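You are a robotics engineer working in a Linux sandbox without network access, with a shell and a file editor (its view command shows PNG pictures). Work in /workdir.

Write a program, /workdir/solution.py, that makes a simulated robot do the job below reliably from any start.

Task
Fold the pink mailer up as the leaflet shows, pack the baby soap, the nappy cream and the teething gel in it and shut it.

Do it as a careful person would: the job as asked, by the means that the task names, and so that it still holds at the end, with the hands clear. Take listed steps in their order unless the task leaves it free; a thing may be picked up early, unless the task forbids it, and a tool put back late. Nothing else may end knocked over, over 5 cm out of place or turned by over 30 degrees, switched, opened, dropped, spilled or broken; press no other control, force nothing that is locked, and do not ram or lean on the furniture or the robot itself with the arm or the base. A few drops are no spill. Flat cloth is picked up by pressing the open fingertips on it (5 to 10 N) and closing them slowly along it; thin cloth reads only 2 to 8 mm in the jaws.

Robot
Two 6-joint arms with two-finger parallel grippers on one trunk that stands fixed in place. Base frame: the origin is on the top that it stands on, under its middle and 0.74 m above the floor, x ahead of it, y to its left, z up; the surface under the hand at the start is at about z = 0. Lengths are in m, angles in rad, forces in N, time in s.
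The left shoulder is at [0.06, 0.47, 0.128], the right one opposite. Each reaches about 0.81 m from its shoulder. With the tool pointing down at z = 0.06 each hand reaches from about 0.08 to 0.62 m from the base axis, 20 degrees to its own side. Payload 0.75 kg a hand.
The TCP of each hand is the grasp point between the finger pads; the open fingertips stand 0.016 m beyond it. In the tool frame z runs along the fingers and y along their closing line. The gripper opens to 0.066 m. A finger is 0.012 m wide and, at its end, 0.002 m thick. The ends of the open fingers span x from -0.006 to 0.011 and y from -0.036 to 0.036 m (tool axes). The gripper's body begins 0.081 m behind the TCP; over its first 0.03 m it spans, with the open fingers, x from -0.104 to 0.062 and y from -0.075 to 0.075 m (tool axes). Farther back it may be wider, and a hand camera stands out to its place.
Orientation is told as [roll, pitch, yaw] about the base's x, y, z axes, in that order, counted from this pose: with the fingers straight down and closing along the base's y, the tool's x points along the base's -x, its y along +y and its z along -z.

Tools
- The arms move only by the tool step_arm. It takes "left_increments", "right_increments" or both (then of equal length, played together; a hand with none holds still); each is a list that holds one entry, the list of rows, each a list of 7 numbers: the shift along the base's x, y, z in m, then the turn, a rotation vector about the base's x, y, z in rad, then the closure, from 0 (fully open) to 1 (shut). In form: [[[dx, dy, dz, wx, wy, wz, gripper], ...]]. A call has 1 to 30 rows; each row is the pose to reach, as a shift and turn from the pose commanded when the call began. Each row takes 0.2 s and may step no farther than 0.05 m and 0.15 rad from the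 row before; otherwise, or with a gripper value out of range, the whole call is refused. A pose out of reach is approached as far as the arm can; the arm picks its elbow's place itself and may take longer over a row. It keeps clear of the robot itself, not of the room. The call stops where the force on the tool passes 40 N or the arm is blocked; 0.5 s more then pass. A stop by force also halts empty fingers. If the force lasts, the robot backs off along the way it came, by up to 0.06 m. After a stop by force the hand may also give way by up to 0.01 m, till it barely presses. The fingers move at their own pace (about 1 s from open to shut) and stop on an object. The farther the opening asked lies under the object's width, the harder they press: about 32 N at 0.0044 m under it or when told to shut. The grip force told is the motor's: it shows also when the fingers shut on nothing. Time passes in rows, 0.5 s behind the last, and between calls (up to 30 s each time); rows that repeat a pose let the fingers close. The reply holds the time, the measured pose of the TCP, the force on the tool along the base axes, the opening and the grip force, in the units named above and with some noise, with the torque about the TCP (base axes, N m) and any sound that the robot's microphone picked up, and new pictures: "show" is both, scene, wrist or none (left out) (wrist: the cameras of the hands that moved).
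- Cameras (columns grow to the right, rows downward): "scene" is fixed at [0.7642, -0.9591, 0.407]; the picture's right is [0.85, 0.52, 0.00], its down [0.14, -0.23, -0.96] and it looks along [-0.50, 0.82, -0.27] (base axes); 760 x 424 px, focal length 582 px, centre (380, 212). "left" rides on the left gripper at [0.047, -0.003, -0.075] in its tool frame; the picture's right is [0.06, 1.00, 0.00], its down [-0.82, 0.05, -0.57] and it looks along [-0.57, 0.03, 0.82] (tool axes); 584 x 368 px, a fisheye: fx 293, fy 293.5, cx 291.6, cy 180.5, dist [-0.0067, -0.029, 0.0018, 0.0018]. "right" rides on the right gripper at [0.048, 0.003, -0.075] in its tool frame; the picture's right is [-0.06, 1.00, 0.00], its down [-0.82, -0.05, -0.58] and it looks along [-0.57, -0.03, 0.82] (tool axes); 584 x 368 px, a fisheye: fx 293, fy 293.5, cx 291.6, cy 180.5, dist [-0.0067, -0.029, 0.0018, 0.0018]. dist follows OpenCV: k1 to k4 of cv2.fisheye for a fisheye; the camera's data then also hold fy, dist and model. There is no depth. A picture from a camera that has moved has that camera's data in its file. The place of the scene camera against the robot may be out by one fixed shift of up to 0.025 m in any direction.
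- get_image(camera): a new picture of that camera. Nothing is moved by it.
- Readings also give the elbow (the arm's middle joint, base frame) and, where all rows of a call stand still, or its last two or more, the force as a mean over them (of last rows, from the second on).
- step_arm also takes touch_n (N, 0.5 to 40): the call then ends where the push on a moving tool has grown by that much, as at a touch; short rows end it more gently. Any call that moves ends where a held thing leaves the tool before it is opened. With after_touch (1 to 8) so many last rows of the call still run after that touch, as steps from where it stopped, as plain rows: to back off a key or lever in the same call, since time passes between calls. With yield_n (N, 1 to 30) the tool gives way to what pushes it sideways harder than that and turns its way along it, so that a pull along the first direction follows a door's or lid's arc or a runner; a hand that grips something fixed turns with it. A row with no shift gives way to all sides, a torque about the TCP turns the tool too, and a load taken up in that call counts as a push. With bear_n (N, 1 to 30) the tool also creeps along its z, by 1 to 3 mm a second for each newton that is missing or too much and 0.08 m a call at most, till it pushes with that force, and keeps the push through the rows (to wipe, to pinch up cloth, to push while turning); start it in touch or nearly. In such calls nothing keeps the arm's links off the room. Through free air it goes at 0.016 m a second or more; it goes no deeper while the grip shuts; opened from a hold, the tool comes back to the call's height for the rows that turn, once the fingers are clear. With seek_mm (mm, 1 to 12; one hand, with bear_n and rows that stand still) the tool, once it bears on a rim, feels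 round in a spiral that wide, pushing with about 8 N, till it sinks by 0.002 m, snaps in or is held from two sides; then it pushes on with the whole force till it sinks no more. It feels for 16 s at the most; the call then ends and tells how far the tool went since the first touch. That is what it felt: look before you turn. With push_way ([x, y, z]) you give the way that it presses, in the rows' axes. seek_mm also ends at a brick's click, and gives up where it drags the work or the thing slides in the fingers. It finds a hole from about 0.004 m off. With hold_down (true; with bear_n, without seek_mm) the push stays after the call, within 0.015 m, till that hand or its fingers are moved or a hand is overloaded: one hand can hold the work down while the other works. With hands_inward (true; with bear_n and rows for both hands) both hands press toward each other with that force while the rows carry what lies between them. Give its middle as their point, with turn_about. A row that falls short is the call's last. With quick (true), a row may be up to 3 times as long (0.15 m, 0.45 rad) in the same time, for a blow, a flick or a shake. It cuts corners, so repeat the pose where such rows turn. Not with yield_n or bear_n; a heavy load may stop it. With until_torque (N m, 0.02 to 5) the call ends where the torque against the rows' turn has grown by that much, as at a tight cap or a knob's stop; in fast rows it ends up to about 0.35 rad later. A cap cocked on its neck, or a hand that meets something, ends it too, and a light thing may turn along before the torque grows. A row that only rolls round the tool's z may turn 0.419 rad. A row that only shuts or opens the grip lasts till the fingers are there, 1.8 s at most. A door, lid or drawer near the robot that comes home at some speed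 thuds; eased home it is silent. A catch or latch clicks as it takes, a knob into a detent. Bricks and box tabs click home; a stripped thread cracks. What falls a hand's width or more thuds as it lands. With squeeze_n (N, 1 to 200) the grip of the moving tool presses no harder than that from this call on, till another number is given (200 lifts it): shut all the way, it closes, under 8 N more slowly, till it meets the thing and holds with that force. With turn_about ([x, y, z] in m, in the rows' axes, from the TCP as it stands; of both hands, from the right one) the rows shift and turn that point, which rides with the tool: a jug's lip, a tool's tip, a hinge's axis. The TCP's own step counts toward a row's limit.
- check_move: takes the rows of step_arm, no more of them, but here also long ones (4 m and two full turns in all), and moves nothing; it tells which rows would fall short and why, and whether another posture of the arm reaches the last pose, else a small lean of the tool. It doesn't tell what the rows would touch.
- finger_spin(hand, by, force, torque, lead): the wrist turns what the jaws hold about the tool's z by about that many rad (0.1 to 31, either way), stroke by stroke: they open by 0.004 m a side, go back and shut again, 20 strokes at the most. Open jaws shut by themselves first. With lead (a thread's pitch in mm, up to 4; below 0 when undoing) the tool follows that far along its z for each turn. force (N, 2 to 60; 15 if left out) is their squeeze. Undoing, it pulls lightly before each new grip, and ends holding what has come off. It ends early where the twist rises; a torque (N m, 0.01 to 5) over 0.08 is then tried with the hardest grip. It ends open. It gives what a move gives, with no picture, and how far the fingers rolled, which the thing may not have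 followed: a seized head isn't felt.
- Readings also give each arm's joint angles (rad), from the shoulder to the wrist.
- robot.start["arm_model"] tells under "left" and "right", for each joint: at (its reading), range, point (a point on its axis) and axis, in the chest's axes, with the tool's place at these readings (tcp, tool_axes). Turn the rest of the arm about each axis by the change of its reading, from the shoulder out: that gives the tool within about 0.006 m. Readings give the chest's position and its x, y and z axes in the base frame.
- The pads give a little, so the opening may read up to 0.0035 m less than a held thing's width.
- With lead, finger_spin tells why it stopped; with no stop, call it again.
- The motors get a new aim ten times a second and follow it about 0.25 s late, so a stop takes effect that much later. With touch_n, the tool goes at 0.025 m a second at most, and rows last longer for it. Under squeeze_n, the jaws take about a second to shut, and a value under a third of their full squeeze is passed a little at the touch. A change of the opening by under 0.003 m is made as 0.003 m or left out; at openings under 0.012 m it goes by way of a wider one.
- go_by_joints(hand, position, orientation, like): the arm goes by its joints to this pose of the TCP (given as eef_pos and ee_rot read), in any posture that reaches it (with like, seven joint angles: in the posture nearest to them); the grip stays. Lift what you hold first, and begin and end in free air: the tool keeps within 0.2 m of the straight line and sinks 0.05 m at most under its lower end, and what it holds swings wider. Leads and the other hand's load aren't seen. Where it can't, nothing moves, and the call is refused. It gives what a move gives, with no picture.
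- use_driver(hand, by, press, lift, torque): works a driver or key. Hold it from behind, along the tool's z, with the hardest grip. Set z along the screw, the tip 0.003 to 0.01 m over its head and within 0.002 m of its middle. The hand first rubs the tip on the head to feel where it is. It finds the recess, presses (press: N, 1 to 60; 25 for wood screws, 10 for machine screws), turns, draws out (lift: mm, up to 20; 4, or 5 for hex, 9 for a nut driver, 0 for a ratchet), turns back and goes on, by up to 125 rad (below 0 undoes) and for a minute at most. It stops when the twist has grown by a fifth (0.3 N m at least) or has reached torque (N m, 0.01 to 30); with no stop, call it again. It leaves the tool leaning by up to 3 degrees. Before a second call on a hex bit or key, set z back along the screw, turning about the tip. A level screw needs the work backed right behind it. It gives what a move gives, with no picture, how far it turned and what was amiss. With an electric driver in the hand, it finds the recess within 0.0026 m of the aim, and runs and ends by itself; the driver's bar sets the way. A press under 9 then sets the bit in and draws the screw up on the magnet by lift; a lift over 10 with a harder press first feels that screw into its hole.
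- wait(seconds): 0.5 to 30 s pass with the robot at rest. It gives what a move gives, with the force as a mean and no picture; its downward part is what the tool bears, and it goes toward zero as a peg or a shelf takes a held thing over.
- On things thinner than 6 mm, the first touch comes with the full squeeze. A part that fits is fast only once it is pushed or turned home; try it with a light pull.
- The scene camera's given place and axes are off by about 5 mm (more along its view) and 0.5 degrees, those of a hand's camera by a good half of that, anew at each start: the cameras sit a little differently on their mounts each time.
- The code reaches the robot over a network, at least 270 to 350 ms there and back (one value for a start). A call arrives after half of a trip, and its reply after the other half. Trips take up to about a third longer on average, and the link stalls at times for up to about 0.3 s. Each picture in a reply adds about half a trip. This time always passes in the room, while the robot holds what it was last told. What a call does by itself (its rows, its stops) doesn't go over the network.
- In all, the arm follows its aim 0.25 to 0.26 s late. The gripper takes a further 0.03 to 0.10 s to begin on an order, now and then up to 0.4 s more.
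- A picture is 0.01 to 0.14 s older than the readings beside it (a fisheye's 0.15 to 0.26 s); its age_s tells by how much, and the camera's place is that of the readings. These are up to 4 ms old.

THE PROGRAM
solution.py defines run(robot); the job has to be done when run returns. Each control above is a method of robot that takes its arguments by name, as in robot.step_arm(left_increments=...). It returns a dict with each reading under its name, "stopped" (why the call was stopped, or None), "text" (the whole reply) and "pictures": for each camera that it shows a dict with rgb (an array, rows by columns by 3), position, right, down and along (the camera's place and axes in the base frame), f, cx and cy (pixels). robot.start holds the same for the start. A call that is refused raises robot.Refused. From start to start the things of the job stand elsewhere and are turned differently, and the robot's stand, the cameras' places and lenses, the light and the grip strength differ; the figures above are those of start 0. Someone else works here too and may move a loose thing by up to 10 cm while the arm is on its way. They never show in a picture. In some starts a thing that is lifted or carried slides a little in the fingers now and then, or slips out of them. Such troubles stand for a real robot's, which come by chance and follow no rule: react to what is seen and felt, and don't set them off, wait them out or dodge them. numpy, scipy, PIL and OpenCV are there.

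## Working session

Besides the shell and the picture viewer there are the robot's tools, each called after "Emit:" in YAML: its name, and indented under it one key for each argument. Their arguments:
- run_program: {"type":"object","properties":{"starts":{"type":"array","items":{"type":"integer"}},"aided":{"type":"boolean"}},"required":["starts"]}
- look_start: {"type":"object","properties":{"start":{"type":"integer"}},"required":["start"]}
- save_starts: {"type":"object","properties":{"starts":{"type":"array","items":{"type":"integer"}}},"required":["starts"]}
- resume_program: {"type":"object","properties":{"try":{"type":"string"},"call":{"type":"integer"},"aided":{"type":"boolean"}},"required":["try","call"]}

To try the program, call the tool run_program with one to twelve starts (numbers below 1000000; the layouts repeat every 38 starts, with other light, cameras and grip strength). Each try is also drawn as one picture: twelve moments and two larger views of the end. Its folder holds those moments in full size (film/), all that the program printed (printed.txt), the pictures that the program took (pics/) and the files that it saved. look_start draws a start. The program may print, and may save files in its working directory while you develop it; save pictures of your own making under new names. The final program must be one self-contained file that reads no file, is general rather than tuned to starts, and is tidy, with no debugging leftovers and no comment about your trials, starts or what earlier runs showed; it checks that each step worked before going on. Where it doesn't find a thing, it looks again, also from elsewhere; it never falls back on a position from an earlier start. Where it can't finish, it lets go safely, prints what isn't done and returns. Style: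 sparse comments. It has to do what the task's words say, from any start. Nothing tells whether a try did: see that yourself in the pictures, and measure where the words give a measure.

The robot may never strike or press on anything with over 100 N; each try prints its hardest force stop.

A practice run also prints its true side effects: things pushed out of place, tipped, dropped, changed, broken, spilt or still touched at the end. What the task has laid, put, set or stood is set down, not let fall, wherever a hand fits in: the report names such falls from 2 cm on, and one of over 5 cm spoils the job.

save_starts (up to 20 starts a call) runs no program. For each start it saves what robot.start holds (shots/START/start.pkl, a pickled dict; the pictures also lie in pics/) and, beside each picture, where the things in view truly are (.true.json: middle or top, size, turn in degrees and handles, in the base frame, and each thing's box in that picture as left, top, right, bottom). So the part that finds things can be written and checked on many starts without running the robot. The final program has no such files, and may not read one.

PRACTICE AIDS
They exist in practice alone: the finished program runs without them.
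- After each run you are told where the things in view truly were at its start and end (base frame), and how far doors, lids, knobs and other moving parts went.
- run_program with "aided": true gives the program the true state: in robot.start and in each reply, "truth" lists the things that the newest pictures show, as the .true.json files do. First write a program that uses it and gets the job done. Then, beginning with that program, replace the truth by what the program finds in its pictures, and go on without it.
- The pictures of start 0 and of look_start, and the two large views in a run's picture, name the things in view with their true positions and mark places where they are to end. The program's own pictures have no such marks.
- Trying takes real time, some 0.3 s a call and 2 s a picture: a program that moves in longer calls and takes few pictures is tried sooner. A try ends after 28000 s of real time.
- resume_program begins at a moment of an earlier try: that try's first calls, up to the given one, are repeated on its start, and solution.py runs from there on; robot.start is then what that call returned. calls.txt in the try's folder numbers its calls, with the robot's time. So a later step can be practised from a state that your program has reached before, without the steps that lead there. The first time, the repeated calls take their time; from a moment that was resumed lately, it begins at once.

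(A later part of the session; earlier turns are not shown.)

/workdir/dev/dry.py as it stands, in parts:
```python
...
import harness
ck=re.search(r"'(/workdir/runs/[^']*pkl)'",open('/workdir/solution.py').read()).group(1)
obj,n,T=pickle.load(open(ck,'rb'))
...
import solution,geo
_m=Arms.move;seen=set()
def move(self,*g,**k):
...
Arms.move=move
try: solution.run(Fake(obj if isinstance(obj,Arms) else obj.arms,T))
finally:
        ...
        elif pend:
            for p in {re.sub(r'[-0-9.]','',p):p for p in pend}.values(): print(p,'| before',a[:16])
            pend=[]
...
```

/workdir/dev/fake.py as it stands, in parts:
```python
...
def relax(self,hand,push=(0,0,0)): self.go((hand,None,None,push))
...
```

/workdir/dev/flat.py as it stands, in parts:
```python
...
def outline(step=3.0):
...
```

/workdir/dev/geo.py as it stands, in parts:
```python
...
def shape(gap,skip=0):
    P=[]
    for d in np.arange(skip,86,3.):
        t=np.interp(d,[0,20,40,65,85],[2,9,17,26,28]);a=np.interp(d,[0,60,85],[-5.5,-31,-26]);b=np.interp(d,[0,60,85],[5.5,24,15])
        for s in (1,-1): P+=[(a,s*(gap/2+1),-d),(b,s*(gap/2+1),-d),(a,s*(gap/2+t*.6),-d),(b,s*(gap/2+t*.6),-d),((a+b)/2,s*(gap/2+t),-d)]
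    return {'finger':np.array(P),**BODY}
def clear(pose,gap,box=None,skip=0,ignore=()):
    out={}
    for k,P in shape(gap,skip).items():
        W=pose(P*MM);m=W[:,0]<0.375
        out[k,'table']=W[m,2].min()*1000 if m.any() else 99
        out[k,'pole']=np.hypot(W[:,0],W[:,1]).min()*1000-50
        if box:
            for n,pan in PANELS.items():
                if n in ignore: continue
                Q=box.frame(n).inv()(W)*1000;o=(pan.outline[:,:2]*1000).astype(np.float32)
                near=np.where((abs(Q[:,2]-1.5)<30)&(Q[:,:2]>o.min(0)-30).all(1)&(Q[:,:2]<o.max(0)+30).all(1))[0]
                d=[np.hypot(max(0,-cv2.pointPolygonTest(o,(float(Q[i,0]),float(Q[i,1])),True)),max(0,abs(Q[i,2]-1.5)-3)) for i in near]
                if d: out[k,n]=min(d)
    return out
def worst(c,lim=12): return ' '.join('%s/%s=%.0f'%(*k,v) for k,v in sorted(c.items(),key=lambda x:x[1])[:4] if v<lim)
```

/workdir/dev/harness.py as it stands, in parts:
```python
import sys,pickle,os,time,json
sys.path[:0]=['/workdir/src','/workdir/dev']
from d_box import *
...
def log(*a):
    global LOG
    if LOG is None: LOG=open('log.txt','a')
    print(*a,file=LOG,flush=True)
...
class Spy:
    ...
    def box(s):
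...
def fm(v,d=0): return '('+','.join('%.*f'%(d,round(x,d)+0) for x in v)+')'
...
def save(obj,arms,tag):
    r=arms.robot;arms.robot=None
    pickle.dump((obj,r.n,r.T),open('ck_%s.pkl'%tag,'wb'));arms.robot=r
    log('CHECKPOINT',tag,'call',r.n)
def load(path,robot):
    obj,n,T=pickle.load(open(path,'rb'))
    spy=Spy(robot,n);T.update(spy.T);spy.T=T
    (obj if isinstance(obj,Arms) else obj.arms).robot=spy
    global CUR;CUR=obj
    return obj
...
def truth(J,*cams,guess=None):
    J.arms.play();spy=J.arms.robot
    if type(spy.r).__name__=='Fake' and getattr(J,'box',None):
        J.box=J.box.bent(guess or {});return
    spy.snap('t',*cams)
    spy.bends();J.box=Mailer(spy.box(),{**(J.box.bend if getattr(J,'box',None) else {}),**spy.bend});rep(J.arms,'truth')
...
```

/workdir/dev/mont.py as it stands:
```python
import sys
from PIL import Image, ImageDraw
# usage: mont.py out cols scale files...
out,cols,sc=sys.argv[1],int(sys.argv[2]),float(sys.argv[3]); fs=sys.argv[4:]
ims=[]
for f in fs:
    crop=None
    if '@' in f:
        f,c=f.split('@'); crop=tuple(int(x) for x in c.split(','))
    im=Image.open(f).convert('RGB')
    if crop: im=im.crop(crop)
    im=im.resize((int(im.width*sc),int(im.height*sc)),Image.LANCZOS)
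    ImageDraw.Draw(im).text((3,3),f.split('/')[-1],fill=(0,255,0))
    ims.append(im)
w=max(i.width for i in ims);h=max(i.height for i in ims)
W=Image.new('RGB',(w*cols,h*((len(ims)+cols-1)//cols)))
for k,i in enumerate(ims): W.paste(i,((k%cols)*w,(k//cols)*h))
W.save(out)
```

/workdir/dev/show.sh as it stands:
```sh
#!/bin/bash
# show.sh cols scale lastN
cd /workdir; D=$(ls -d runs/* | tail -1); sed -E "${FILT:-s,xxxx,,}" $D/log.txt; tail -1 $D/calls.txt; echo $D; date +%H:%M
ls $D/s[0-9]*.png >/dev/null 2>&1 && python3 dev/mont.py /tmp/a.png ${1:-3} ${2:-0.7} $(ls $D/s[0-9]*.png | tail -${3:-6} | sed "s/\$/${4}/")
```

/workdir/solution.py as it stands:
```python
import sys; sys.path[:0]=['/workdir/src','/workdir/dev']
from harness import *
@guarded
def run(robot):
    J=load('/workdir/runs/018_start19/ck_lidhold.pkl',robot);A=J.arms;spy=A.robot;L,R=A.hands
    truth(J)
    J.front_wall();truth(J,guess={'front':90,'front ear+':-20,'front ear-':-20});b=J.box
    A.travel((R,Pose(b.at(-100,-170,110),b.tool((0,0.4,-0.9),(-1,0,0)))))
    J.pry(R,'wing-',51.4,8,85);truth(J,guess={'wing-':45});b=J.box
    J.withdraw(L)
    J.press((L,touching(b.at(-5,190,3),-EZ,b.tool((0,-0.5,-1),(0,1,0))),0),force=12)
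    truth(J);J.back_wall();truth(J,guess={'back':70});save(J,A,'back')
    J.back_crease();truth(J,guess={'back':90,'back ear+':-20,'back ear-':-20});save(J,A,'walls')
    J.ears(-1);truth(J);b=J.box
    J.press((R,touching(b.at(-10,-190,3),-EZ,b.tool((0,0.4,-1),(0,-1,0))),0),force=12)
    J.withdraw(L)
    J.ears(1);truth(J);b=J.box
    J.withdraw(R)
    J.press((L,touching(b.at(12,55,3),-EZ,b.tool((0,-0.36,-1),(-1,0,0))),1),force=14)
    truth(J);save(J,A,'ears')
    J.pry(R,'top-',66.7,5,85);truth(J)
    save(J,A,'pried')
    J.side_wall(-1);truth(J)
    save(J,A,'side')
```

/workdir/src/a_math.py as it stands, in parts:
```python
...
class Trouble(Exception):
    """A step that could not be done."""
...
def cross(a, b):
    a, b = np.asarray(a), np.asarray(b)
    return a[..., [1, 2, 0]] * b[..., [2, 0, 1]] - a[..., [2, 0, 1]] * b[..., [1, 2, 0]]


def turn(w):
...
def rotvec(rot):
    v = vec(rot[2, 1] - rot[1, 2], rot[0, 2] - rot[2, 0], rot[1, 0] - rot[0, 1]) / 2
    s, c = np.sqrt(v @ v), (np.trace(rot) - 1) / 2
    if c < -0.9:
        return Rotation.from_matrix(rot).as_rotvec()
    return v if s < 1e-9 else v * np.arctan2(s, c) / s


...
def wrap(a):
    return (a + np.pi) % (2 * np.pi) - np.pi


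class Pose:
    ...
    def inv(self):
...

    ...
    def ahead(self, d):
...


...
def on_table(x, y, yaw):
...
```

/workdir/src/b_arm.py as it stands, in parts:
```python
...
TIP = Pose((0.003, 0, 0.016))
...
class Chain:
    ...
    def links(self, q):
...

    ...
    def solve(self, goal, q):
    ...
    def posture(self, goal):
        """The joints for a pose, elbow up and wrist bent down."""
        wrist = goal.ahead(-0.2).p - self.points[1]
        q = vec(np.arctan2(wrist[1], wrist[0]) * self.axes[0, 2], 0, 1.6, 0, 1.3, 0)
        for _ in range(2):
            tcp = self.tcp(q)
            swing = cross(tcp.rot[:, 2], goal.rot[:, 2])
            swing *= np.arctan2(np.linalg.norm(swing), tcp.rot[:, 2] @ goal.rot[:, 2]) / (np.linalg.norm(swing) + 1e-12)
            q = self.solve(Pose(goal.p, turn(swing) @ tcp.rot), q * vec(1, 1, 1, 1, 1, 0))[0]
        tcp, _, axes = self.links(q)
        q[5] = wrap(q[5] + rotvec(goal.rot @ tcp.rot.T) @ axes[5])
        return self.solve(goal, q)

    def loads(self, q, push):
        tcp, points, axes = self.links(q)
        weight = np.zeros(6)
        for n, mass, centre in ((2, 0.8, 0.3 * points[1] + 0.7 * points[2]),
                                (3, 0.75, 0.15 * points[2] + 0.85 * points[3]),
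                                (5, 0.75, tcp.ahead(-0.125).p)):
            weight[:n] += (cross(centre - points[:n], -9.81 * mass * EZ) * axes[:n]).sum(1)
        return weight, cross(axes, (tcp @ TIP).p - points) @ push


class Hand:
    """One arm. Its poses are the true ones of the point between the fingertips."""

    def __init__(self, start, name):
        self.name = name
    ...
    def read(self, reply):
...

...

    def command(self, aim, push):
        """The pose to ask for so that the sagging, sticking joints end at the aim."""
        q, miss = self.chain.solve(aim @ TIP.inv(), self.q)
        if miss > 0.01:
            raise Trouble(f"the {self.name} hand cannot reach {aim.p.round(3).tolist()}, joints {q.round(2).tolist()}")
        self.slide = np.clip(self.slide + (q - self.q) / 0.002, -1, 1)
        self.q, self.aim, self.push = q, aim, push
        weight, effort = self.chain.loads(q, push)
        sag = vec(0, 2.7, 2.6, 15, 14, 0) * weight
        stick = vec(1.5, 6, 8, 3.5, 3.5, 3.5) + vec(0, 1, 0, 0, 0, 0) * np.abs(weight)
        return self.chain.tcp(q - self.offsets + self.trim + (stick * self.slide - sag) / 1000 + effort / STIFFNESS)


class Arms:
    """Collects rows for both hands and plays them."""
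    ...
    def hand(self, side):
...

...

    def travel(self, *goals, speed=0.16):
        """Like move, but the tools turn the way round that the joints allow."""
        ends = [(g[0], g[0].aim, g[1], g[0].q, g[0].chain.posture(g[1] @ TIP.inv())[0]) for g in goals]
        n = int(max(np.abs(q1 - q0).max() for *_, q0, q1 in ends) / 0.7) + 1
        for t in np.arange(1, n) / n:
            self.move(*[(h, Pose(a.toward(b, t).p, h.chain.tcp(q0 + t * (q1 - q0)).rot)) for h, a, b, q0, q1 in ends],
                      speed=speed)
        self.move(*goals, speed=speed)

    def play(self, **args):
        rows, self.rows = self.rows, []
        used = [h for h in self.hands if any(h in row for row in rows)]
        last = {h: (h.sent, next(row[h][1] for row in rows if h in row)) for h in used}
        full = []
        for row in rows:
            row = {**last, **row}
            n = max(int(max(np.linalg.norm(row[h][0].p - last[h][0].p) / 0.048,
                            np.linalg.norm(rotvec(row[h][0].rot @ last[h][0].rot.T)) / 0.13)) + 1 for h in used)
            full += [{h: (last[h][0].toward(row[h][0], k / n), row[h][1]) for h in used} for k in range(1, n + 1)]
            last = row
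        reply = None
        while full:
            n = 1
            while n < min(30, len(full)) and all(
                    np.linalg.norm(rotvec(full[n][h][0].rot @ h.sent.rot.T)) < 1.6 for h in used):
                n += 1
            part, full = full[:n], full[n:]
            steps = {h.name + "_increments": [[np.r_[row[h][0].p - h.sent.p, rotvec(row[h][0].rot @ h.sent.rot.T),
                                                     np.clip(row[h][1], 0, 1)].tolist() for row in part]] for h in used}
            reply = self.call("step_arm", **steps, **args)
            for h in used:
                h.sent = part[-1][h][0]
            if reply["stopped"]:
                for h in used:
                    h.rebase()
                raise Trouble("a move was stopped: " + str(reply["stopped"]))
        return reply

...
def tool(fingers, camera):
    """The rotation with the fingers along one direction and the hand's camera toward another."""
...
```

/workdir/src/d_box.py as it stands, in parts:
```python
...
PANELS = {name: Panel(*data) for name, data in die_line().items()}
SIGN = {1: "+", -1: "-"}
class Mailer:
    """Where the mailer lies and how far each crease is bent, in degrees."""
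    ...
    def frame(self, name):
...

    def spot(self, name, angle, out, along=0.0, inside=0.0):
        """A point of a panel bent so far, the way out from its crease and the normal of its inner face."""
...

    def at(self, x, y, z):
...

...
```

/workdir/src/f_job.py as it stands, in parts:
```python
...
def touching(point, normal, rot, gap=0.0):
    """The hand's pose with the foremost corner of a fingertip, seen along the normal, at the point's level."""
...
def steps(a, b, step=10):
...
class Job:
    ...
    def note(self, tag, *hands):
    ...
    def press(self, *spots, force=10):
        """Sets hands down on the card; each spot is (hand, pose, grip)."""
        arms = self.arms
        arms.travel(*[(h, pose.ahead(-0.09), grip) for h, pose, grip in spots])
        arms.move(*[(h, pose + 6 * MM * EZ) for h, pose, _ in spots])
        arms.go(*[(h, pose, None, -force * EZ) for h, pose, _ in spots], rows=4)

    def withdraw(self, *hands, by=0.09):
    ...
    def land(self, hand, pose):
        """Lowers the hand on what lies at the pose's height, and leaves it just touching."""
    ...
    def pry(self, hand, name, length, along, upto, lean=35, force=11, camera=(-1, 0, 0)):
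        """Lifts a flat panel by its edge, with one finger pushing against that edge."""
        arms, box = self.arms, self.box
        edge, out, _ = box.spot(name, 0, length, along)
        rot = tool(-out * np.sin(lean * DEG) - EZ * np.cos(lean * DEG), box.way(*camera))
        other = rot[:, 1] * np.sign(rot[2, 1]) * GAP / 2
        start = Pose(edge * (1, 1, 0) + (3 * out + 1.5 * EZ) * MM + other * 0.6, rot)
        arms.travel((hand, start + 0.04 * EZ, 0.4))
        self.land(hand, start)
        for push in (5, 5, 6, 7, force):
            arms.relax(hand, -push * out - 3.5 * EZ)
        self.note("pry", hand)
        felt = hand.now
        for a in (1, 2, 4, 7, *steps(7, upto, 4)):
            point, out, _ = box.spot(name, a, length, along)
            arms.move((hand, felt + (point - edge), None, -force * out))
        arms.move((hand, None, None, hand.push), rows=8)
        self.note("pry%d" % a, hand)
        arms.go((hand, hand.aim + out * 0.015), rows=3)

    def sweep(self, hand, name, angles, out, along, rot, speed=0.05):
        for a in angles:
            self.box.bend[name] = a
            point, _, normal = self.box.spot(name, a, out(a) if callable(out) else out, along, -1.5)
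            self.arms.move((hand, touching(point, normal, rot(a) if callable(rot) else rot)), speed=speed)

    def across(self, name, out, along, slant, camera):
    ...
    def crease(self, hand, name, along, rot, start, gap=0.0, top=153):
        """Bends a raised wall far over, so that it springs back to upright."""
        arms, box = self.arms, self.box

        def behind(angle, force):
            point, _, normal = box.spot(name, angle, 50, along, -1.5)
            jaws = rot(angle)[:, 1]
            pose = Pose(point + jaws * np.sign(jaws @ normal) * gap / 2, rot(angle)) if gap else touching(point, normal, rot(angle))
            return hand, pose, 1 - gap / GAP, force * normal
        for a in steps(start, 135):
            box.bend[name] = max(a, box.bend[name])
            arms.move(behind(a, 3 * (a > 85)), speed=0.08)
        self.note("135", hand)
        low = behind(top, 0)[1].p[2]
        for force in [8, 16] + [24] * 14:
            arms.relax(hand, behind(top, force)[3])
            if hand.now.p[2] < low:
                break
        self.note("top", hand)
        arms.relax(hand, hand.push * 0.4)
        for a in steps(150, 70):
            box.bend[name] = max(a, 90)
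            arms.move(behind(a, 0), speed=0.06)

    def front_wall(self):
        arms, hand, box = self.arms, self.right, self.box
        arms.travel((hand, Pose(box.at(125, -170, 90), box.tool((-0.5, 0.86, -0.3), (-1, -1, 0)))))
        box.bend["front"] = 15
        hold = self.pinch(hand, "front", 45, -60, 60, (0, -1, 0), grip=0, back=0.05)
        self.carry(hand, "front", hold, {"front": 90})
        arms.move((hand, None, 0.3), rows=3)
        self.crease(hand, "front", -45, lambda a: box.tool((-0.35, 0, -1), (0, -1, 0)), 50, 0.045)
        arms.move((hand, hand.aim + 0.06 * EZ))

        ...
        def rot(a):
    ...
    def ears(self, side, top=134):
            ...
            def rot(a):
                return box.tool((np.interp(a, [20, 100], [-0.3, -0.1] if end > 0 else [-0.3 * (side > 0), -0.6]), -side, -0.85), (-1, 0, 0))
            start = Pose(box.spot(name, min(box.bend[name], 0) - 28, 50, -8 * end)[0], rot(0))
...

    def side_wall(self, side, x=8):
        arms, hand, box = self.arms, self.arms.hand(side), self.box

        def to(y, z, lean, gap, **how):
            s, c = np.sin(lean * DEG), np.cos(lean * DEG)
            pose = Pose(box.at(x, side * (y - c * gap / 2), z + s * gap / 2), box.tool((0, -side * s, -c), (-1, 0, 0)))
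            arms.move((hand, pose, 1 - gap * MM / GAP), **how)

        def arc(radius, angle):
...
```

View /tmp/a.png

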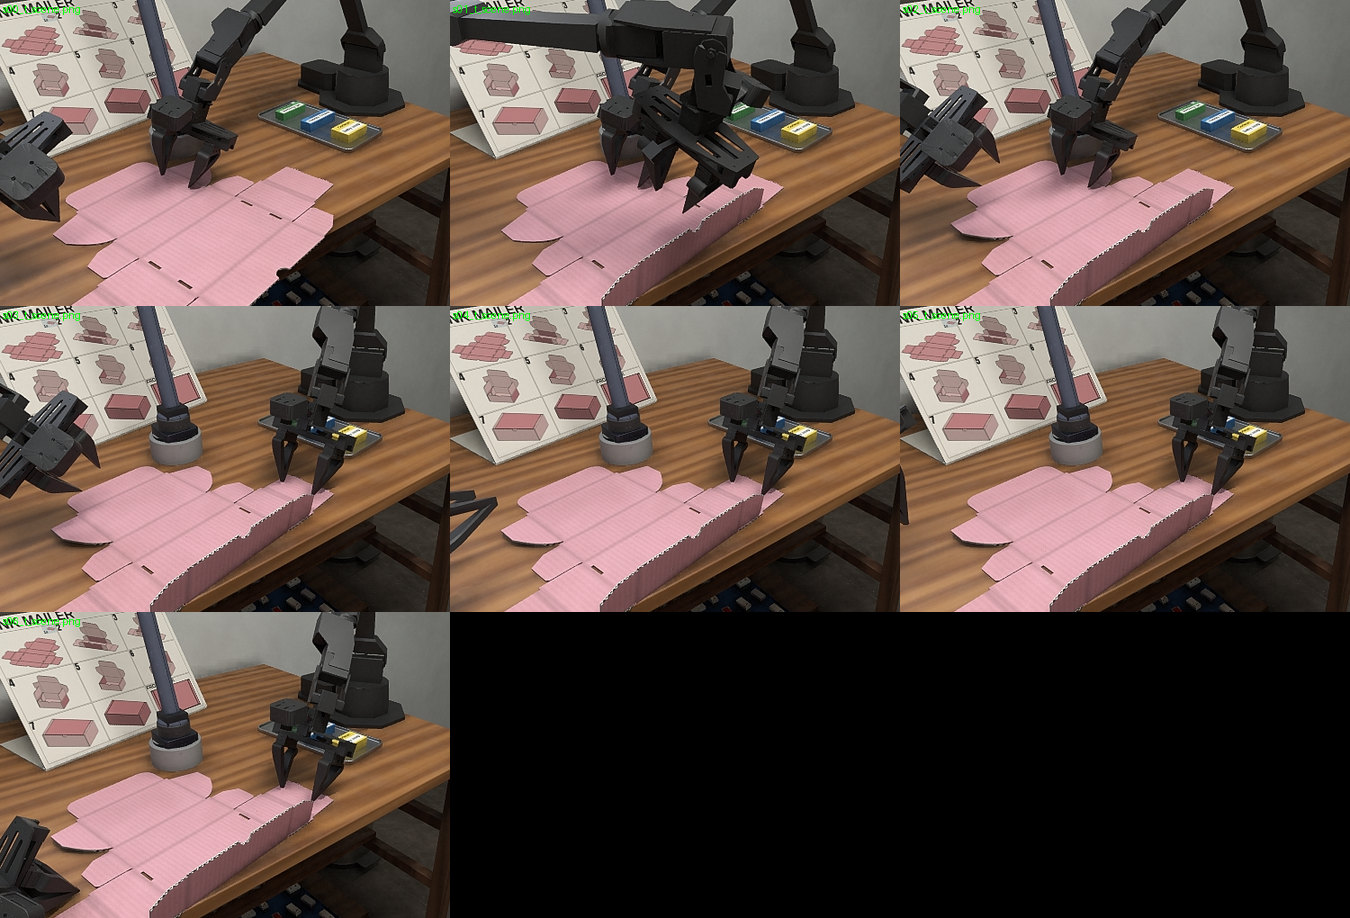

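```bash
cd /workdir && python3 - <<'E'
s=open('src/f_job.py').read()
a=s.index('        self.note("pry", hand)')
b=s.index('    def sweep')
s=s[:a]+'''        self.note("pry", hand)
        felt, hinge, reach = hand.now, box.spot(name, 0, 0, along)[0], length
        for a in (0.7, 1.5, 3, 5, *steps(5, upto, 4)):
            point, out, _ = box.spot(name, a, reach, along)
            arms.move((hand, felt + (point - edge), None, -force * out))
            if force:
                arms.play()
                reach = min(length, (hand.now.p - felt.p + edge - hinge) @ out / MM)
                self.note("pry%d %.1f" % (a, reach), hand)
                force *= reach > length - 9
        arms.move((hand, None, None, hand.push), rows=8)
        self.note("pry%d" % a, hand)
        arms.go((hand, hand.aim + out * 0.03), rows=3)

'''+s[b:]
s=s.replace('''        low = behind(top, 0)[1].p[2]
        for force in [8, 16] + [24] * 14:
            arms.relax(hand, behind(top, force)[3])
            if hand.now.p[2] < low:
                break''','''        _, far, _, normal = behind(top, 1)
        for force in [6, 9, 14, 19] + [24] * 14:
            arms.relax(hand, force * normal)
            if (hand.now.p - far.p) @ normal > 0:
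                break''')
s=s.replace('''        self.crease(hand, "front", -45, lambda a: box.tool((-0.35, 0, -1), (0, -1, 0)), 50, 0.045)
''','''        rot = box.tool((-0.35, 0.15, -1), (0, -1, 0))
        arms.move((hand, Pose(box.at(80, -60, 48), rot)))
        self.crease(hand, "front", 25, lambda a: rot, 35, 0.045)
''')
open('src/f_job.py','w').write(s)
s=open('solution.py').read()
s=s.replace("truth(J,guess={'wing-':45});b=J.box","truth(J,guess={'wing-':45});b=J.box;need(b.bend['wing-']>35)").replace("'front ear-':-20});b=J.box","'front ear-':-20});b=J.box;save(J,A,'front')").replace("truth(J)\n    save(J,A,'pried')","truth(J,guess={'inner-':39});need(J.box.bend['inner-']+J.box.bend['top-']>25)\n    save(J,A,'pried')")
open('solution.py','w').write(s)
open('dev/harness.py','a').write('''def need(ok):
    if not ok: raise Trouble('need')
''')
E
python3 dev/dry.py 2>&1 | grep -v '^  ' | grep -v 'finger/.*ear' | tail -30
```

```text
resume 018_start19 29 last: CHECKPOINT side call 123
```

Emit:
resume_program:
  try: "018_start19"
  call: 29
  aided: true

```text
start 19: the program ran to its end; ended at 274 s after 102 calls; force stops 0; side effects: gift box on the floor; picture: runs/033_start19/film.png
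truly, at the start (base frame, m): pink mailer middle [0.192, -0.014, 0.002], turned 110.0 degrees; baby soap middle [0.185, 0.296, 0.014], turned 98.0 degrees; pink mailer inside top [0.189, -0.015, 0.003], turned 110.0 degrees; nappy cream middle [0.104, 0.284, 0.014], turned 98.0 degrees; teething gel middle [0.025, 0.273, 0.013], turned 98.0 degrees; pink mailer front wall middle [0.274, 0.016, 0.002], turned to 0.0 degrees (shut 90.0, open 0.0); pink mailer left front ear middle [0.314, -0.097, 0.002], turned to -0.0 degrees (shut 90.0, open 0.0); pink mailer right front ear middle [0.232, 0.128, 0.002], turned to -0.0 degrees (shut 90.0, open 0.0); pink mailer left outer wall middle [0.237, -0.135, 0.002], turned to -0.0 degrees (shut 90.0, open 0.0); pink mailer left wall top middle [0.248, -0.167, 0.002], turned to 0.0 degrees (shut 90.0, open 0.0); pink mailer right outer wall middle [0.148, 0.107, 0.002], turned to -0.0 degrees (shut 90.0, open 0.0); pink mailer back wall middle [0.111, -0.044, 0.002], turned to -0.0 degrees (shut 90.0, open 0.0); pink mailer left inner wall middle [0.26, -0.198, 0.002], turned to 0.0 degrees (shut 90.0, open 0.0); pink mailer right wall top middle [0.137, 0.139, 0.002], turned to 0.0 degrees (shut 90.0, open 0.0); pink mailer left back ear middle [0.153, -0.156, 0.002], turned to 0.0 degrees (shut 90.0, open 0.0); pink mailer right back ear middle [0.071, 0.069, 0.002], turned to 0.0 degrees (shut 90.0, open 0.0)
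truly, at the end (base frame, m): pink mailer middle [0.774, 0.003, -0.676], turned 179.0 degrees; baby soap middle [0.185, 0.296, 0.014], turned 98.0 degrees; pink mailer inside top [0.773, 0.001, -0.68], turned 179.0 degrees; nappy cream middle [0.104, 0.284, 0.014], turned 98.0 degrees; teething gel middle [0.025, 0.273, 0.013], turned 98.0 degrees
truly, parts that move: pink mailer front wall turns from 90 (shut) to 0 (open) degrees: 0 at the start, 0 to 35.3 on the way, 33.4 at the end; pink mailer left front ear turns from 90 (shut) to 0 (open) degrees: -0 at the start, -0 to 140.6 on the way, 79.2 at the end; pink mailer right front ear turns from 90 (shut) to 0 (open) degrees: -0 at the start, -0 to 0.2 on the way, 0.2 at the end; pink mailer left outer wall turns from 90 (shut) to 0 (open) degrees: -0 at the start, -0.4 to 0.6 on the way, 0.6 at the end; pink mailer left wall top turns from 90 (shut) to 0 (open) degrees: 0 at the start, -0.7 to 0.2 on the way, -0.5 at the end; pink mailer right outer wall turns from 90 (shut) to 0 (open) degrees: -0 at the start, -0.1 to 1.1 on the way, 0.1 at the end; pink mailer back wall turns from 90 (shut) to 0 (open) degrees: -0 at the start, -0.2 to 155 on the way, 92.2 at the end; pink mailer left inner wall turns from 90 (shut) to 0 (open) degrees: 0 at the start, 0 to 0.7 on the way, 0.5 at the end
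```

```bash
cd /workdir && bash dev/show.sh 3 0.9 6 @60,60,560,400
```

```text
[30] truth box(302,-93,2) y13.0 
[35] pinch r@(100,-60,14) e(-0.3,0.0,1.0) F(-1,0,1) g2.6 | box(302,-93,3) y13.0 t2 F=10
[37] 135 r@(-5,21,41) e(-5.3,0.1,-4.1) F(3,2,0) g46.2 | box(302,-89,2) y14.3 F=35
[39] top r@(-20,30,37) e(-9.0,4.5,-2.7) F(1,1,1) g46.2 | box(302,-89,2) y14.2 F=35
[42] truth box(302,-89,2) y14.0 F=35
CHECKPOINT front call 42
[57] pry r@(-178,-122,13) e(0.1,0.3,0.0) F(1,-11,4) g40.0 | box(302,-90,2) y14.1 
[58] pry0 51.0 r@(-177,-121,15) e(0.8,0.4,0.9) F(1,-11,-1) g40.6 | box(302,-90,2) y14.1 
[59] pry1 50.8 r@(-177,-121,15) e(1.6,0.2,0.7) F(0,-11,0) g40.6 | box(302,-90,2) y14.2 
[60] pry3 50.4 r@(-176,-121,16) e(0.8,0.4,0.2) F(0,-11,-2) g40.8 | box(302,-91,2) y13.8 
[61] pry5 50.3 r@(-175,-121,18) e(1.1,0.2,0.3) F(0,-10,-1) g40.6 | box(301,-91,2) y13.5 w-=3
[62] pry9 50.0 r@(-175,-120,21) e(1.1,0.2,-0.3) F(0,-11,-1) g40.5 | box(301,-91,2) y13.5 w-=6
[63] pry13 50.2 r@(-175,-120,24) e(1.1,-0.3,-0.7) F(1,-9,-1) g40.5 | box(301,-91,2) y13.5 w-=10
[64] pry17 50.1 r@(-175,-119,29) e(0.7,0.3,0.7) F(1,-8,-1) g40.3 | box(301,-91,2) y13.5 w-=15
[65] pry21 50.2 r@(-175,-118,31) e(0.9,0.0,0.1) F(0,-10,0) g40.3 | box(301,-91,2) y13.5 w-=18
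[66] pry25 50.6 r@(-175,-117,35) e(0.8,0.1,1.0) F(1,-8,1) g40.2 | box(301,-91,2) y13.4 w-=23
[67] pry29 50.6 r@(-175,-116,38) e(0.8,0.0,0.0) F(1,-8,-1) g40.2 | box(301,-91,2) y13.4 w-=26
[68] pry33 50.7 r@(-175,-114,41) e(0.9,-0.3,-0.1) F(0,-7,0) g40.0 | box(301,-91,2) y13.4 w-=29
[69] pry37 50.6 r@(-175,-112,43) e(0.7,-0.4,-0.8) F(1,-10,2) g40.2 | box(301,-91,2) y13.4 w-=33
[70] pry41 50.5 r@(-175,-111,45) e(1.0,-1.0,-1.4) F(-1,-8,2) g40.0 | box(301,-91,2) y13.4 w-=36
[71] pry45 50.6 r@(-175,-109,48) e(0.8,-1.4,-1.4) F(-1,-10,4) g40.0 | box(301,-91,2) y13.4 w-=39
[72] pry49 50.8 r@(-175,-107,50) e(0.7,-2.2,-1.6) F(-1,-12,6) g39.8 | box(301,-91,2) y13.4 w-=42
[73] pry53 50.7 r@(-175,-105,52) e(1.0,-2.5,-2.0) F(-2,-12,9) g39.8 | box(301,-91,2) y13.4 w-=46
[74] pry57 50.8 r@(-175,-101,54) e(0.9,-2.3,-1.4) F(-2,-11,8) g39.7 | box(301,-91,2) y13.4 w-=50
[75] pry61 51.0 r@(-175,-98,57) e(0.8,-2.3,-1.0) F(0,-9,8) g39.5 | box(301,-91,2) y13.4 w-=55
[76] pry65 51.2 r@(-175,-95,59) e(0.9,-1.9,-0.7) F(-1,-10,10) g39.4 | box(301,-91,2) y13.4 w-=59
[77] pry69 51.2 r@(-175,-93,60) e(0.8,-3.2,-1.2) F(-2,-8,11) g39.4 | box(301,-91,2) y13.4 w-=62
[78] pry73 51.4 r@(-175,-89,62) e(0.8,-2.4,-0.6) F(-2,-10,16) g38.9 | box(301,-91,2) y13.4 w-=67
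[79] pry77 51.4 r@(-175,-84,63) e(0.9,-1.4,-0.1) F(-2,-7,16) g38.7 | box(301,-91,2) y13.4 w-=72
[80] pry81 51.4 r@(-175,-81,64) e(0.9,-1.6,0.0) F(-4,-7,17) g38.6 | box(301,-91,2) y13.4 w-=76
[81] pry85 51.4 r@(-175,-77,65) e(1.0,-0.9,0.1) F(-2,-6,18) g38.2 | box(301,-91,2) y13.4 w-=81
[82] pry85 r@(-175,-77,65) e(1.1,-0.4,0.2) F(-2,-5,16) g38.2 | box(301,-91,2) y13.4 w-=81
[84] truth box(301,-91,2) y13.4 w-=44
[86] truth box(301,-91,2) y13.0 F=35 w-=44
[91] pinch r@(-186,-106,29) e(1.2,0.0,-0.2) F(0,0,0) g1.8 | box(301,-91,2) y13.2 F=35 w-=55
[93] top r@(17,-117,109) e(1.5,-1.7,3.5) F(-1,-2,-2) g1.8 | box(307,-91,2) y14.5 B=129 F=35 lid=7 w-=-30
[95] truth box(306,-91,2) y14.5 B=67 F=34
CHECKPOINT back call 95
[98] 135 r@(-21,-40,41) e(2.8,-0.1,2.0) F(-3,-2,3) g0.0 | box(307,-91,2) y15.0 B=135 F=34
[111] top r@(-13,-42,25) e(0.6,-0.1,-1.0) F(-4,3,14) g0.0 | box(308,-91,2) y15.0 B=154 be+=-48 be-=-48 F=35
[115] truth box(308,-91,2) y15.0 B=91 be+=-24 be-=-24 F=34
CHECKPOINT walls call 115
[117] back ear- r@(-21,-71,23) e(0.9,-1.8,0.7) F(3,-1,-2) g0.0 | box(307,-91,2) y15.0 B=89 be+=-24 be-=129 F=34
[119] front ear- r@(60,-69,40) e(2.2,-0.5,-1.3) F(-2,-1,1) g0.0 | box(306,-91,2) y14.5 B=88 be+=-24 be-=72 F=33 fe-=141
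[121] truth box(306,-91,2) y14.5 B=87 be+=-24 F=34 fe-=79 lid=3
[124] back ear+ l@(-141,58,25) e(2.0,1.3,0.5) F(-1,2,1) g0.0 | box(398,-108,2) y-9.0 B=92 be+=-32 be-=72 F=34 fe-=79 w+=-8
[126] front ear+ l@(-78,86,42) e(-0.3,-0.1,0.7) F(-2,1,1) g0.0 | box(403,-109,3) y-10.8 t1 B=92 be+=-25 be-=72 F=35 fe-=79 w+=-8
[128] truth box(403,-109,3) y-10.9 t1 B=92 be+=-25 be-=72 F=35 fe-=79 w+=-8
   [129] heard: thud
[130] truth box(774,3,-676) y89.0 t83 
CHECKPOINT ears call 130
TROUBLE the right hand cannot reach [0.595, -0.2, 0.079], joints [0.36, 0.99, 0.46, 0.3, 1.75, -1.37]
[131] truth box(774,3,-676) y89.0 t83 
131 274.0 s get_image
runs/033_start19
10:18
```

```bash
cd /workdir && python3 - <<'E'
s=open('src/f_job.py').read()
s=s.replace('''        rot = box.tool((-0.35, 0.15, -1), (0, -1, 0))
        arms.move((hand, Pose(box.at(80, -60, 48), rot)))
        self.crease(hand, "front", 25, lambda a: rot, 35, 0.045)
''','''        self.crease(hand, "front", -55, lambda a: box.tool((-0.35, 0, -1), (0, -1, 0)), 50, 0.045)
''').replace("box.spot(name, angle, 50, along, -1.5)","box.spot(name, angle, 52, along, -1.5)")
s=s.replace('''        arms.move(*[(h, pose + 6 * MM * EZ) for h, pose, _ in spots])
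        arms.go(*[(h, pose, None, -force * EZ) for h, pose, _ in spots], rows=4)
''','''        for hand, pose, _ in spots:
            self.land(hand, pose)
            for share in (0.4, 1, 1):
                arms.relax(hand, -share * force * EZ)
            self.note("press", hand)
''')
s=s.replace('''                self.note("pry%d %.1f" % (a, reach), hand)
''','')
s=s.replace("[-0.3 * (side > 0), -0.6]), -side, -0.85)","[-0.2 * (side > 0), -0.6]), -side, -0.75)")
open('src/f_job.py','w').write(s)
s=open('solution.py').read()
s=s.replace("    J.front_wall();","    b=J.box;J.withdraw(L);J.press((L,touching(b.at(-165,20,3),-EZ,b.tool((0,-0.55,-1),(0,1,0))),0.2),force=14);truth(J)\n    J.front_wall();").replace("save(J,A,'front')","save(J,A,'front');need(b.bend['front']>83)").replace("J.ears(1);truth(J);b=J.box","J.ears(1);truth(J);b=J.box;need(b.bend['back ear+']>60)")
open('solution.py','w').write(s)
E
python3 dev/dry.py 2>&1 | grep -v '^  ' | grep -v 'finger/.*ear' | tail -30
```

```text
FAKE left rail/pole=-8 | before [33] press l@(-1
FAKE left finger/lid=0 | before [60] press l@(-6
FAKE left rail/pole=-7 | before [60] press l@(-6
FAKE right rail/inner-=0 | before [94] back ear- r
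FAKE right rail/table=4rail/inner-=0 | before [94] back ear- r
FAKE right rail/table=4 | before [94] back ear- r
FAKE right rail/table=2rail/inner-=0 rail/top-=0 | before [94] back ear- r
FAKE right rail/table=4 | before [96] front ear- 
FAKE right rail/inner-=1 | before [96] front ear- 
FAKE left rail/table=2rail/inner+=0 | before [104] back ear+ 
FAKE left rail/table=2 | before [104] back ear+ 
FAKE left rail/table=2rail/inner+=0 rail/top+=0 | before [104] back ear+ 
FAKE left rail/table=4 | before [106] front ear+
FAKE left rail/table=5rail/inner+=0 | before [106] front ear+
resume 018_start19 29 last: CHECKPOINT side call 137
```

```bash
cd /workdir && python3 - <<'E'
s=open('src/f_job.py').read()
s=s.replace("[-0.2 * (side > 0), -0.6]), -side, -0.75), (-1, 0, 0))","[0.1, -0.6]), -side, -1.3), (0, side, 0))")
open('src/f_job.py','w').write(s)
s=open('solution.py').read()
s=s.replace("b.at(-165,20,3),-EZ,b.tool((0,-0.55,-1),(0,1,0))),0.2)","b.at(-150,20,3),-EZ,b.tool((0,-0.5,-1),(0,1,0))),0.3)")
open('solution.py','w').write(s)
E
python3 dev/dry.py 2>&1 | grep -v '^  ' | grep -v 'finger/.*ear' | tail -30
```

```text
FAKE left finger/lid=1 | before [60] press l@(-6
FAKE right rail/wing-=0 | before [94] back ear- r
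FAKE right rail/wing-=0 rail/front ear-=1 | before [94] back ear- r
FAKE right rail/front ear-=0 rail/wing-=0 | before [94] back ear- r
FAKE right rail/wing-=0 | before [96] front ear- 
FAKE right rail/wing-=0 | before [101] press r@(-
FAKE left rail/wing+=0 | before [103] back ear+ 
FAKE left rail/wing+=0 rail/front ear+=1 | before [103] back ear+ 
FAKE left rail/front ear+=0 rail/wing+=0 | before [103] back ear+ 
FAKE fast/singular left 0.46 0.15 (0.95,0.50,1.67,0.98,0.73,-1.03) | before [103] back ear+ 
FAKE left rail/wing+=0 | before [105] front ear+
FAKE left rail/wing+=0 | before [110] press l@(1
resume 018_start19 29 last: CHECKPOINT side call 136
```

```bash
cd /workdir && python3 - <<'E'
s=open('dev/geo.py').read()
a=s.index('def clear(')
s=s[:a]+'''from functools import lru_cache
SDF={}
for n,pan in PANELS.items():
    im=np.ones((800,800),np.uint8);cv2.fillPoly(im,[np.round(pan.outline[:,1::-1]*1000+400).astype(np.int32)],0)
    SDF[n]=cv2.distanceTransform(im,cv2.DIST_L2,5)
@lru_cache(None)
def stack(gap,skip):
    S=shape(gap,skip);return list(S),np.vstack(list(S.values()))*MM,np.cumsum([0]+[len(v) for v in S.values()])[:-1]
def clear(pose,gap,box=None,skip=0,ignore=(),frames=None):
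    K,P,I=stack(round(gap),skip);W=pose(P)
    D={'table':np.where(W[:,0]<0.375,W[:,2]*1000,99),'pole':np.hypot(W[:,0],W[:,1])*1000-50}
    if box:
        for n in PANELS:
            if n in ignore: continue
            Q=(frames[n] if frames else box.frame(n).inv())(W)*1000;i=np.clip(Q[:,:2]+400.5,0,799).astype(int)
            D[n]=np.hypot(SDF[n][i[:,0],i[:,1]],np.maximum(0,abs(Q[:,2]-1.5)-3))
    return {(k,n):v for n,d in D.items() for k,v in zip(K,np.minimum.reduceat(d,I))}
'''+s[s.index('def worst'):]
open('dev/geo.py','w').write(s)
E
cat > dev/opt_ear.py <<'E'
import sys; sys.path[:0]=['/workdir/src','/workdir/dev']
from harness import *
import geo,itertools
J,_,_=pickle.load(open('/workdir/runs/018_start19/ck_lidhold.pkl','rb'))
def R(box,side,az,el,roll):
    f=vec(np.sin(az*DEG)*np.cos(el*DEG),-side*np.cos(az*DEG)*np.cos(el*DEG),-np.sin(el*DEG))
    return box.tool(f,(0,0,-1))@turn(EZ*roll*side*DEG)
for side in (-1,1):
  h=J.arms.hand(side);s=SIGN[side]
  for name in ('back ear'+s,'front ear'+s):
    end=np.sign(PANELS[name].crease[0])
    for angles in ((-45,0,40),(60,100,134)):
        res=[];S=[]
        for a in angles:
            box=Mailer(on_table(.303,-.093,12*DEG),{'front':90,'back':90,'front ear'+s:-20,'back ear'+s:75,name:max(a,-22)})
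            S.append((box,{n:box.frame(n).inv() for n in PANELS},box.spot(name,a,42,-9*end,-1.5)))
        for az,el,roll in itertools.product((-40,-30,-20,-10,0,10,20,30),(30,36,42,48,56),(-90,-60,-30,0,30,60,90)):
            c=99;own=99;P=[]
            for box,fr,(p,_,n) in S:
                pose=touching(p,n,R(box,side,az,el,roll));P.append(pose);C=geo.clear(pose,0,box,skip=27,frames=fr)
                own=min(own,C.pop(('finger',name)));c=min(c,min(v*(1.5 if k[0]=='finger' else 1) for k,v in C.items()))
            if c<10: continue
            Q=[h.chain.posture(p@TIP.inv()) for p in P];q5=min(abs(q[4]) for q,e in Q)
            if max(e for q,e in Q)<1e-3 and q5>0.33: res.append((round(min(c,25)+min(own,3)),az,el,roll,round(q5,2),round(own)))
        print(name,angles,*[fm(r,2).replace('.00','') for r in sorted(res)[::-1][:9]])
print(R(Mailer(Pose()),1,0,40,90)[:,0],R(Mailer(Pose()),-1,0,40,90)[:,0])
E
time python3 dev/opt_ear.py
```

```text
back ear- (-45, 0, 40) (28,20,36,0,0.78,8) (28,20,36,-30,0.79,5) (28,10,36,0,0.88,5) (28,10,36,-30,0.88,3) (27,30,36,-30,0.69,8) (26,0,36,0,0.97,1) (26,0,36,-30,0.98,1) (25,30,36,0,0.69,11) (23,10,42,0,0.77,3)
back ear- (60, 100, 134) (21,-30,42,-90,1.22,11) (17,-30,42,90,1.21,12) (15,-20,42,-90,1.10,10) (14,-20,42,90,1.09,9) (13,-30,48,-90,1.16,10)
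front ear- (-45, 0, 40) (28,0,48,-30,0.94,3) (28,0,42,-30,1,4) (28,0,36,-30,1.07,4) (28,-10,56,0,1.01,4) (28,-10,56,-30,1,5) (28,-10,56,-90,1.01,3) (28,-10,48,30,1.07,3) (28,-10,48,0,1.07,3) (28,-10,48,-30,1.07,6)
front ear- (60, 100, 134) (16,-10,30,0,1.17,5) (15,-10,36,0,1.09,3) (15,-10,30,30,1.17,5) (14,0,36,-60,0.97,5) (13,0,42,-60,0.90,3) (13,0,42,-90,0.90,3) (13,-10,42,90,1.03,2) (12,0,48,-90,0.85,1) (12,-10,42,0,1.03,2)
back ear+ (-45, 0, 40) (28,20,36,0,0.38,8) (28,10,36,30,0.34,7) (28,10,36,0,0.34,5) (28,10,36,-30,0.35,3) (27,30,36,-30,0.48,8) (27,20,36,30,0.38,10) (26,0,36,0,0.35,1) (26,0,36,-30,0.35,1) (25,30,36,0,0.48,11)
back ear+ (60, 100, 134) (21,-30,42,-90,0.71,11) (17,-30,42,90,0.70,12) (15,-20,42,-90,0.54,10) (14,-20,42,90,0.53,9) (14,-30,48,-90,0.69,10)
front ear+ (-45, 0, 40) (28,0,42,-30,0.34,4) (28,0,36,-30,0.44,4) (28,-10,56,0,0.52,4) (28,-10,56,-30,0.53,5) (28,-10,56,-90,0.53,3) (28,-10,48,30,0.47,3) (28,-10,48,0,0.47,3) (28,-10,48,-30,0.47,6) (28,-10,42,0,0.50,3)
front ear+ (60, 100, 134) (16,-10,30,0,0.59,5) (15,-10,36,0,0.49,3) (15,-10,30,30,0.59,5) (14,0,36,-60,0.35,5) (13,-10,42,90,0.44,2) (12,-10,42,0,0.44,2) (11,-10,42,-30,0.44,0)
[ 1.  0. -0.] [ 1. -0. -0.]
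real	0m13.841s
user	0m13.797s
sys	0m0.114s
```

```bash
cd /workdir && cat >> src/d_box.py <<'E'

    def slanted(self, side, forward, down, roll):
        """A tool that points in from one side; with no roll its camera is below it, with 90 toward the back."""
        forward, down = forward * DEG, down * DEG
        fingers = vec(np.sin(forward), -side * np.cos(forward), -np.tan(down))
        return self.tool(fingers, -EZ) @ turn(-EZ * roll * side * DEG)
E
python3 - <<'E'
s=open('/workdir/src/f_job.py').read()
a=s.index('                return box.tool((np.interp(a, [20, 100]')
b=s.index('\n',a)
s=s[:a]+'''                t = np.clip((a - 20) / 80, 0, 1)
                return box.slanted(side, *(vec(-10, 44 - 4 * t, 20) if end > 0 else vec(12, 38, 25) + t * vec(-42, 4, 65)))'''+s[b:]
open('/workdir/src/f_job.py','w').write(s)
E
python3 dev/dry.py 2>&1 | grep -v '^  ' | tail -30
```

```text
FAKE left finger/lid=1 | before [60] press l@(-6
FAKE right finger/back ear-=0 | before [94] back ear- r
FAKE right finger/front ear-=0 | before [96] front ear- 
resume 018_start19 29 last: TROUBLE the left hand cannot reach [0.182, 0.012, 0.025], jo
Traceback (most recent call last):
a_math.Trouble: the left hand cannot reach [0.182, 0.012, 0.025], joints [1.4, 0.26, 2.26, -2.48, 0.33, 3.03]
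```

```bash
cd /workdir && python3 - <<'E'
s=open('src/b_arm.py').read()
s=s.replace('''        q[5] = wrap(q[5] + rotvec(goal.rot @ tcp.rot.T) @ axes[5])
        return self.solve(goal, q)
''','''        q[5] = wrap(q[5] + rotvec(goal.rot @ tcp.rot.T) @ axes[5])
        if abs(q[3]) > (2.1 if q[4] > 0 else np.pi - 2.1):
            q[3:] = wrap(q[3] + np.pi), -q[4], wrap(q[5] + np.pi)
        return self.solve(goal, q)

    def reach(self, point, q):
        """The joints that bring the fingertips to a point with the wrist as it is."""
        for _ in range(20):
            tcp, points, axes = self.links(q)
            tip = (tcp @ TIP).p
            if np.linalg.norm(point - tip) < 1e-5:
                break
            jac = cross(axes, tip - points)[:3]
            step = np.linalg.solve(jac @ jac.T + 1e-4 * np.eye(3), jac @ (point - tip))
            q = np.clip(q + np.r_[np.clip(step, -0.3, 0.3), 0, 0, 0], self.low + 0.05, self.high - 0.05)
        return q
''')
s=s.replace('''    def command(self, aim, push):''','''    def command(self, aim, push, near=None):''').replace("aim @ TIP.inv(), self.q)","aim @ TIP.inv(), self.q if near is None else near)")
a=s.index('    def travel(');b=s.index('    def play')
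s=s[:a]+'''    def travel(self, hand, pose, grip=None, speed=0.16):
        """Like move, but the wrist goes by its joints into the posture that suits the pose."""
        start, q0, grip0 = hand.aim.p, hand.q, hand.grip
        q1 = hand.chain.posture(pose @ TIP.inv())[0]
        n = int(max(np.linalg.norm(pose.p - start) / speed / 0.2, np.abs(q1 - q0)[3:].sum() / 0.14)) + 1
        for t in np.arange(1, n + 1) / n:
            q = hand.chain.reach(start + t * (pose.p - start), np.r_[hand.q[:3], (q0 + t * (q1 - q0))[3:]])
            hand.grip = grip0 if grip is None else grip0 + t * (grip - grip0)
            self.rows.append({hand: (hand.command(pose if t == 1 else hand.chain.tcp(q) @ TIP, np.zeros(3), q), hand.grip)})

'''+s[b:]
open('src/b_arm.py','w').write(s)
import re
for f in ('src/f_job.py','solution.py'):
    s=open(f).read()
    s=s.replace('''        arms.travel(*[(h, pose.ahead(-0.09), grip) for h, pose, grip in spots])
        for hand, pose, _ in spots:
''','''        for hand, pose, grip in spots:
            arms.travel(hand, pose.ahead(-0.09), grip)
''')
    s=re.sub(r'travel\(\((.*)\)\)$',r'travel(\1)',s,flags=re.M)
    open(f,'w').write(s)
s=open('dev/dry.py').read()
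a=s.index('_m=Arms.move');b=s.index('try: solution.run')
s=s[:a]+'''_c=Hand.command
from scipy.spatial import cKDTree
def command(h,*g,**k):
    r=_c(h,*g,**k);J=harness.CUR
    W=[x.aim(geo.stack(round(66*(1-x.grip)),0)[1][::2]) for x in J.arms.hands]
    d=cKDTree(W[0]).query(W[1],distance_upper_bound=0.03)[0].min()*1000
    if d<20: log('FAKE hands %.0f'%d)
    C=geo.clear(h.aim,66*(1-h.grip),J.box,skip=27)
    for k,v in C.items():
        if v<(5 if k[0]!='finger' else 1) and not(k[0]=='finger' and k[1] in PANELS and abs(h.aim.rot[:,1]@J.box.frame(k[1]).rot[:,2])>0.98): log('FAKE',h.name[0],'%s/%s=%.0f'%(*k,v))
    return r
Hand.command=command
'''+s[b:]
s=s.replace("for p in {re.sub(r'[-0-9.]','',p):p for p in pend}.values(): print(p,'| before',a[:16])","print(a[:18],'<-',*[p[5:]+';' for p in {re.sub(r'[-0-9.]','',p):p for p in sorted(pend)[::-1]}.values()])")
open('dev/dry.py','w').write(s)
E
time python3 dev/dry.py 2>&1 | grep -v '^  ' | tail -30
```

```text
[71] 135 r@(-16,-4 <- r bulk/tuck=2;
[96] front ear- r@ <- r finger/front ear-=0;
[101] press r@(-20 <- r finger/front ear-=0;
[103] back ear+ l@ <- fast/singular left 0.33 0.01 (1.17,0.24,2.27,-0.07,-0.26,0.51);
[107] front ear+ l <- l finger/front ear+=0; fast/singular left 0.13 0.0 (0.71,0.16,1.99,0.82,0.58,-1.08);
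[113] press l@(10, <- l finger/front ear+=0;
[129] roll r@(11,- <- r fish/wing-=3;
[130] roll r@(12,- <- r fish/wing-=3;
[131] roll r@(10,- <- r fish/wing-=3;
[132] roll r@(11,- <- r fish/wing-=3; r fish/lid=4;
[133] roll r@(11,- <- r fish/wing-=3; r fish/lid=3;
[134] roll r@(8,-9 <- r fish/wing-=3; r fish/lid=3; r finger/front ear-=0;
[136] squeeze r@(9 <- r fish/wing-=3; r fish/lid=3; r finger/front ear-=0;
[138] open r@(9,-9 <- r fish/wing-=3; r fish/lid=4; r finger/front ear-=0;
CHECKPOINT side ca <- r fish/wing-=3; r fish/tuck=4; r fish/lid=4;
resume 018_start19 29 last: CHECKPOINT side call 139
real	0m4.126s
user	0m4.013s
sys	0m0.135s
```

```bash
cd /workdir && sed -i 's/box.tool((0, -side \* s, -c), (-1, 0, 0))/box.tool((-0.17, -side * s, -c), (-1, 0, 0))/; s/def side_wall(self, side, x=8)/def side_wall(self, side, x=3)/' src/f_job.py && python3 dev/dry.py 2>&1 | grep -v '^  ' | grep -v 'finger/front ear'
```

```text
[71] 135 r@(-16,-4 <- r bulk/tuck=2;
[103] back ear+ l@ <- fast/singular left 0.33 0.01 (1.17,0.24,2.27,-0.07,-0.26,0.51);
resume 018_start19 29 last: CHECKPOINT side call 139
```

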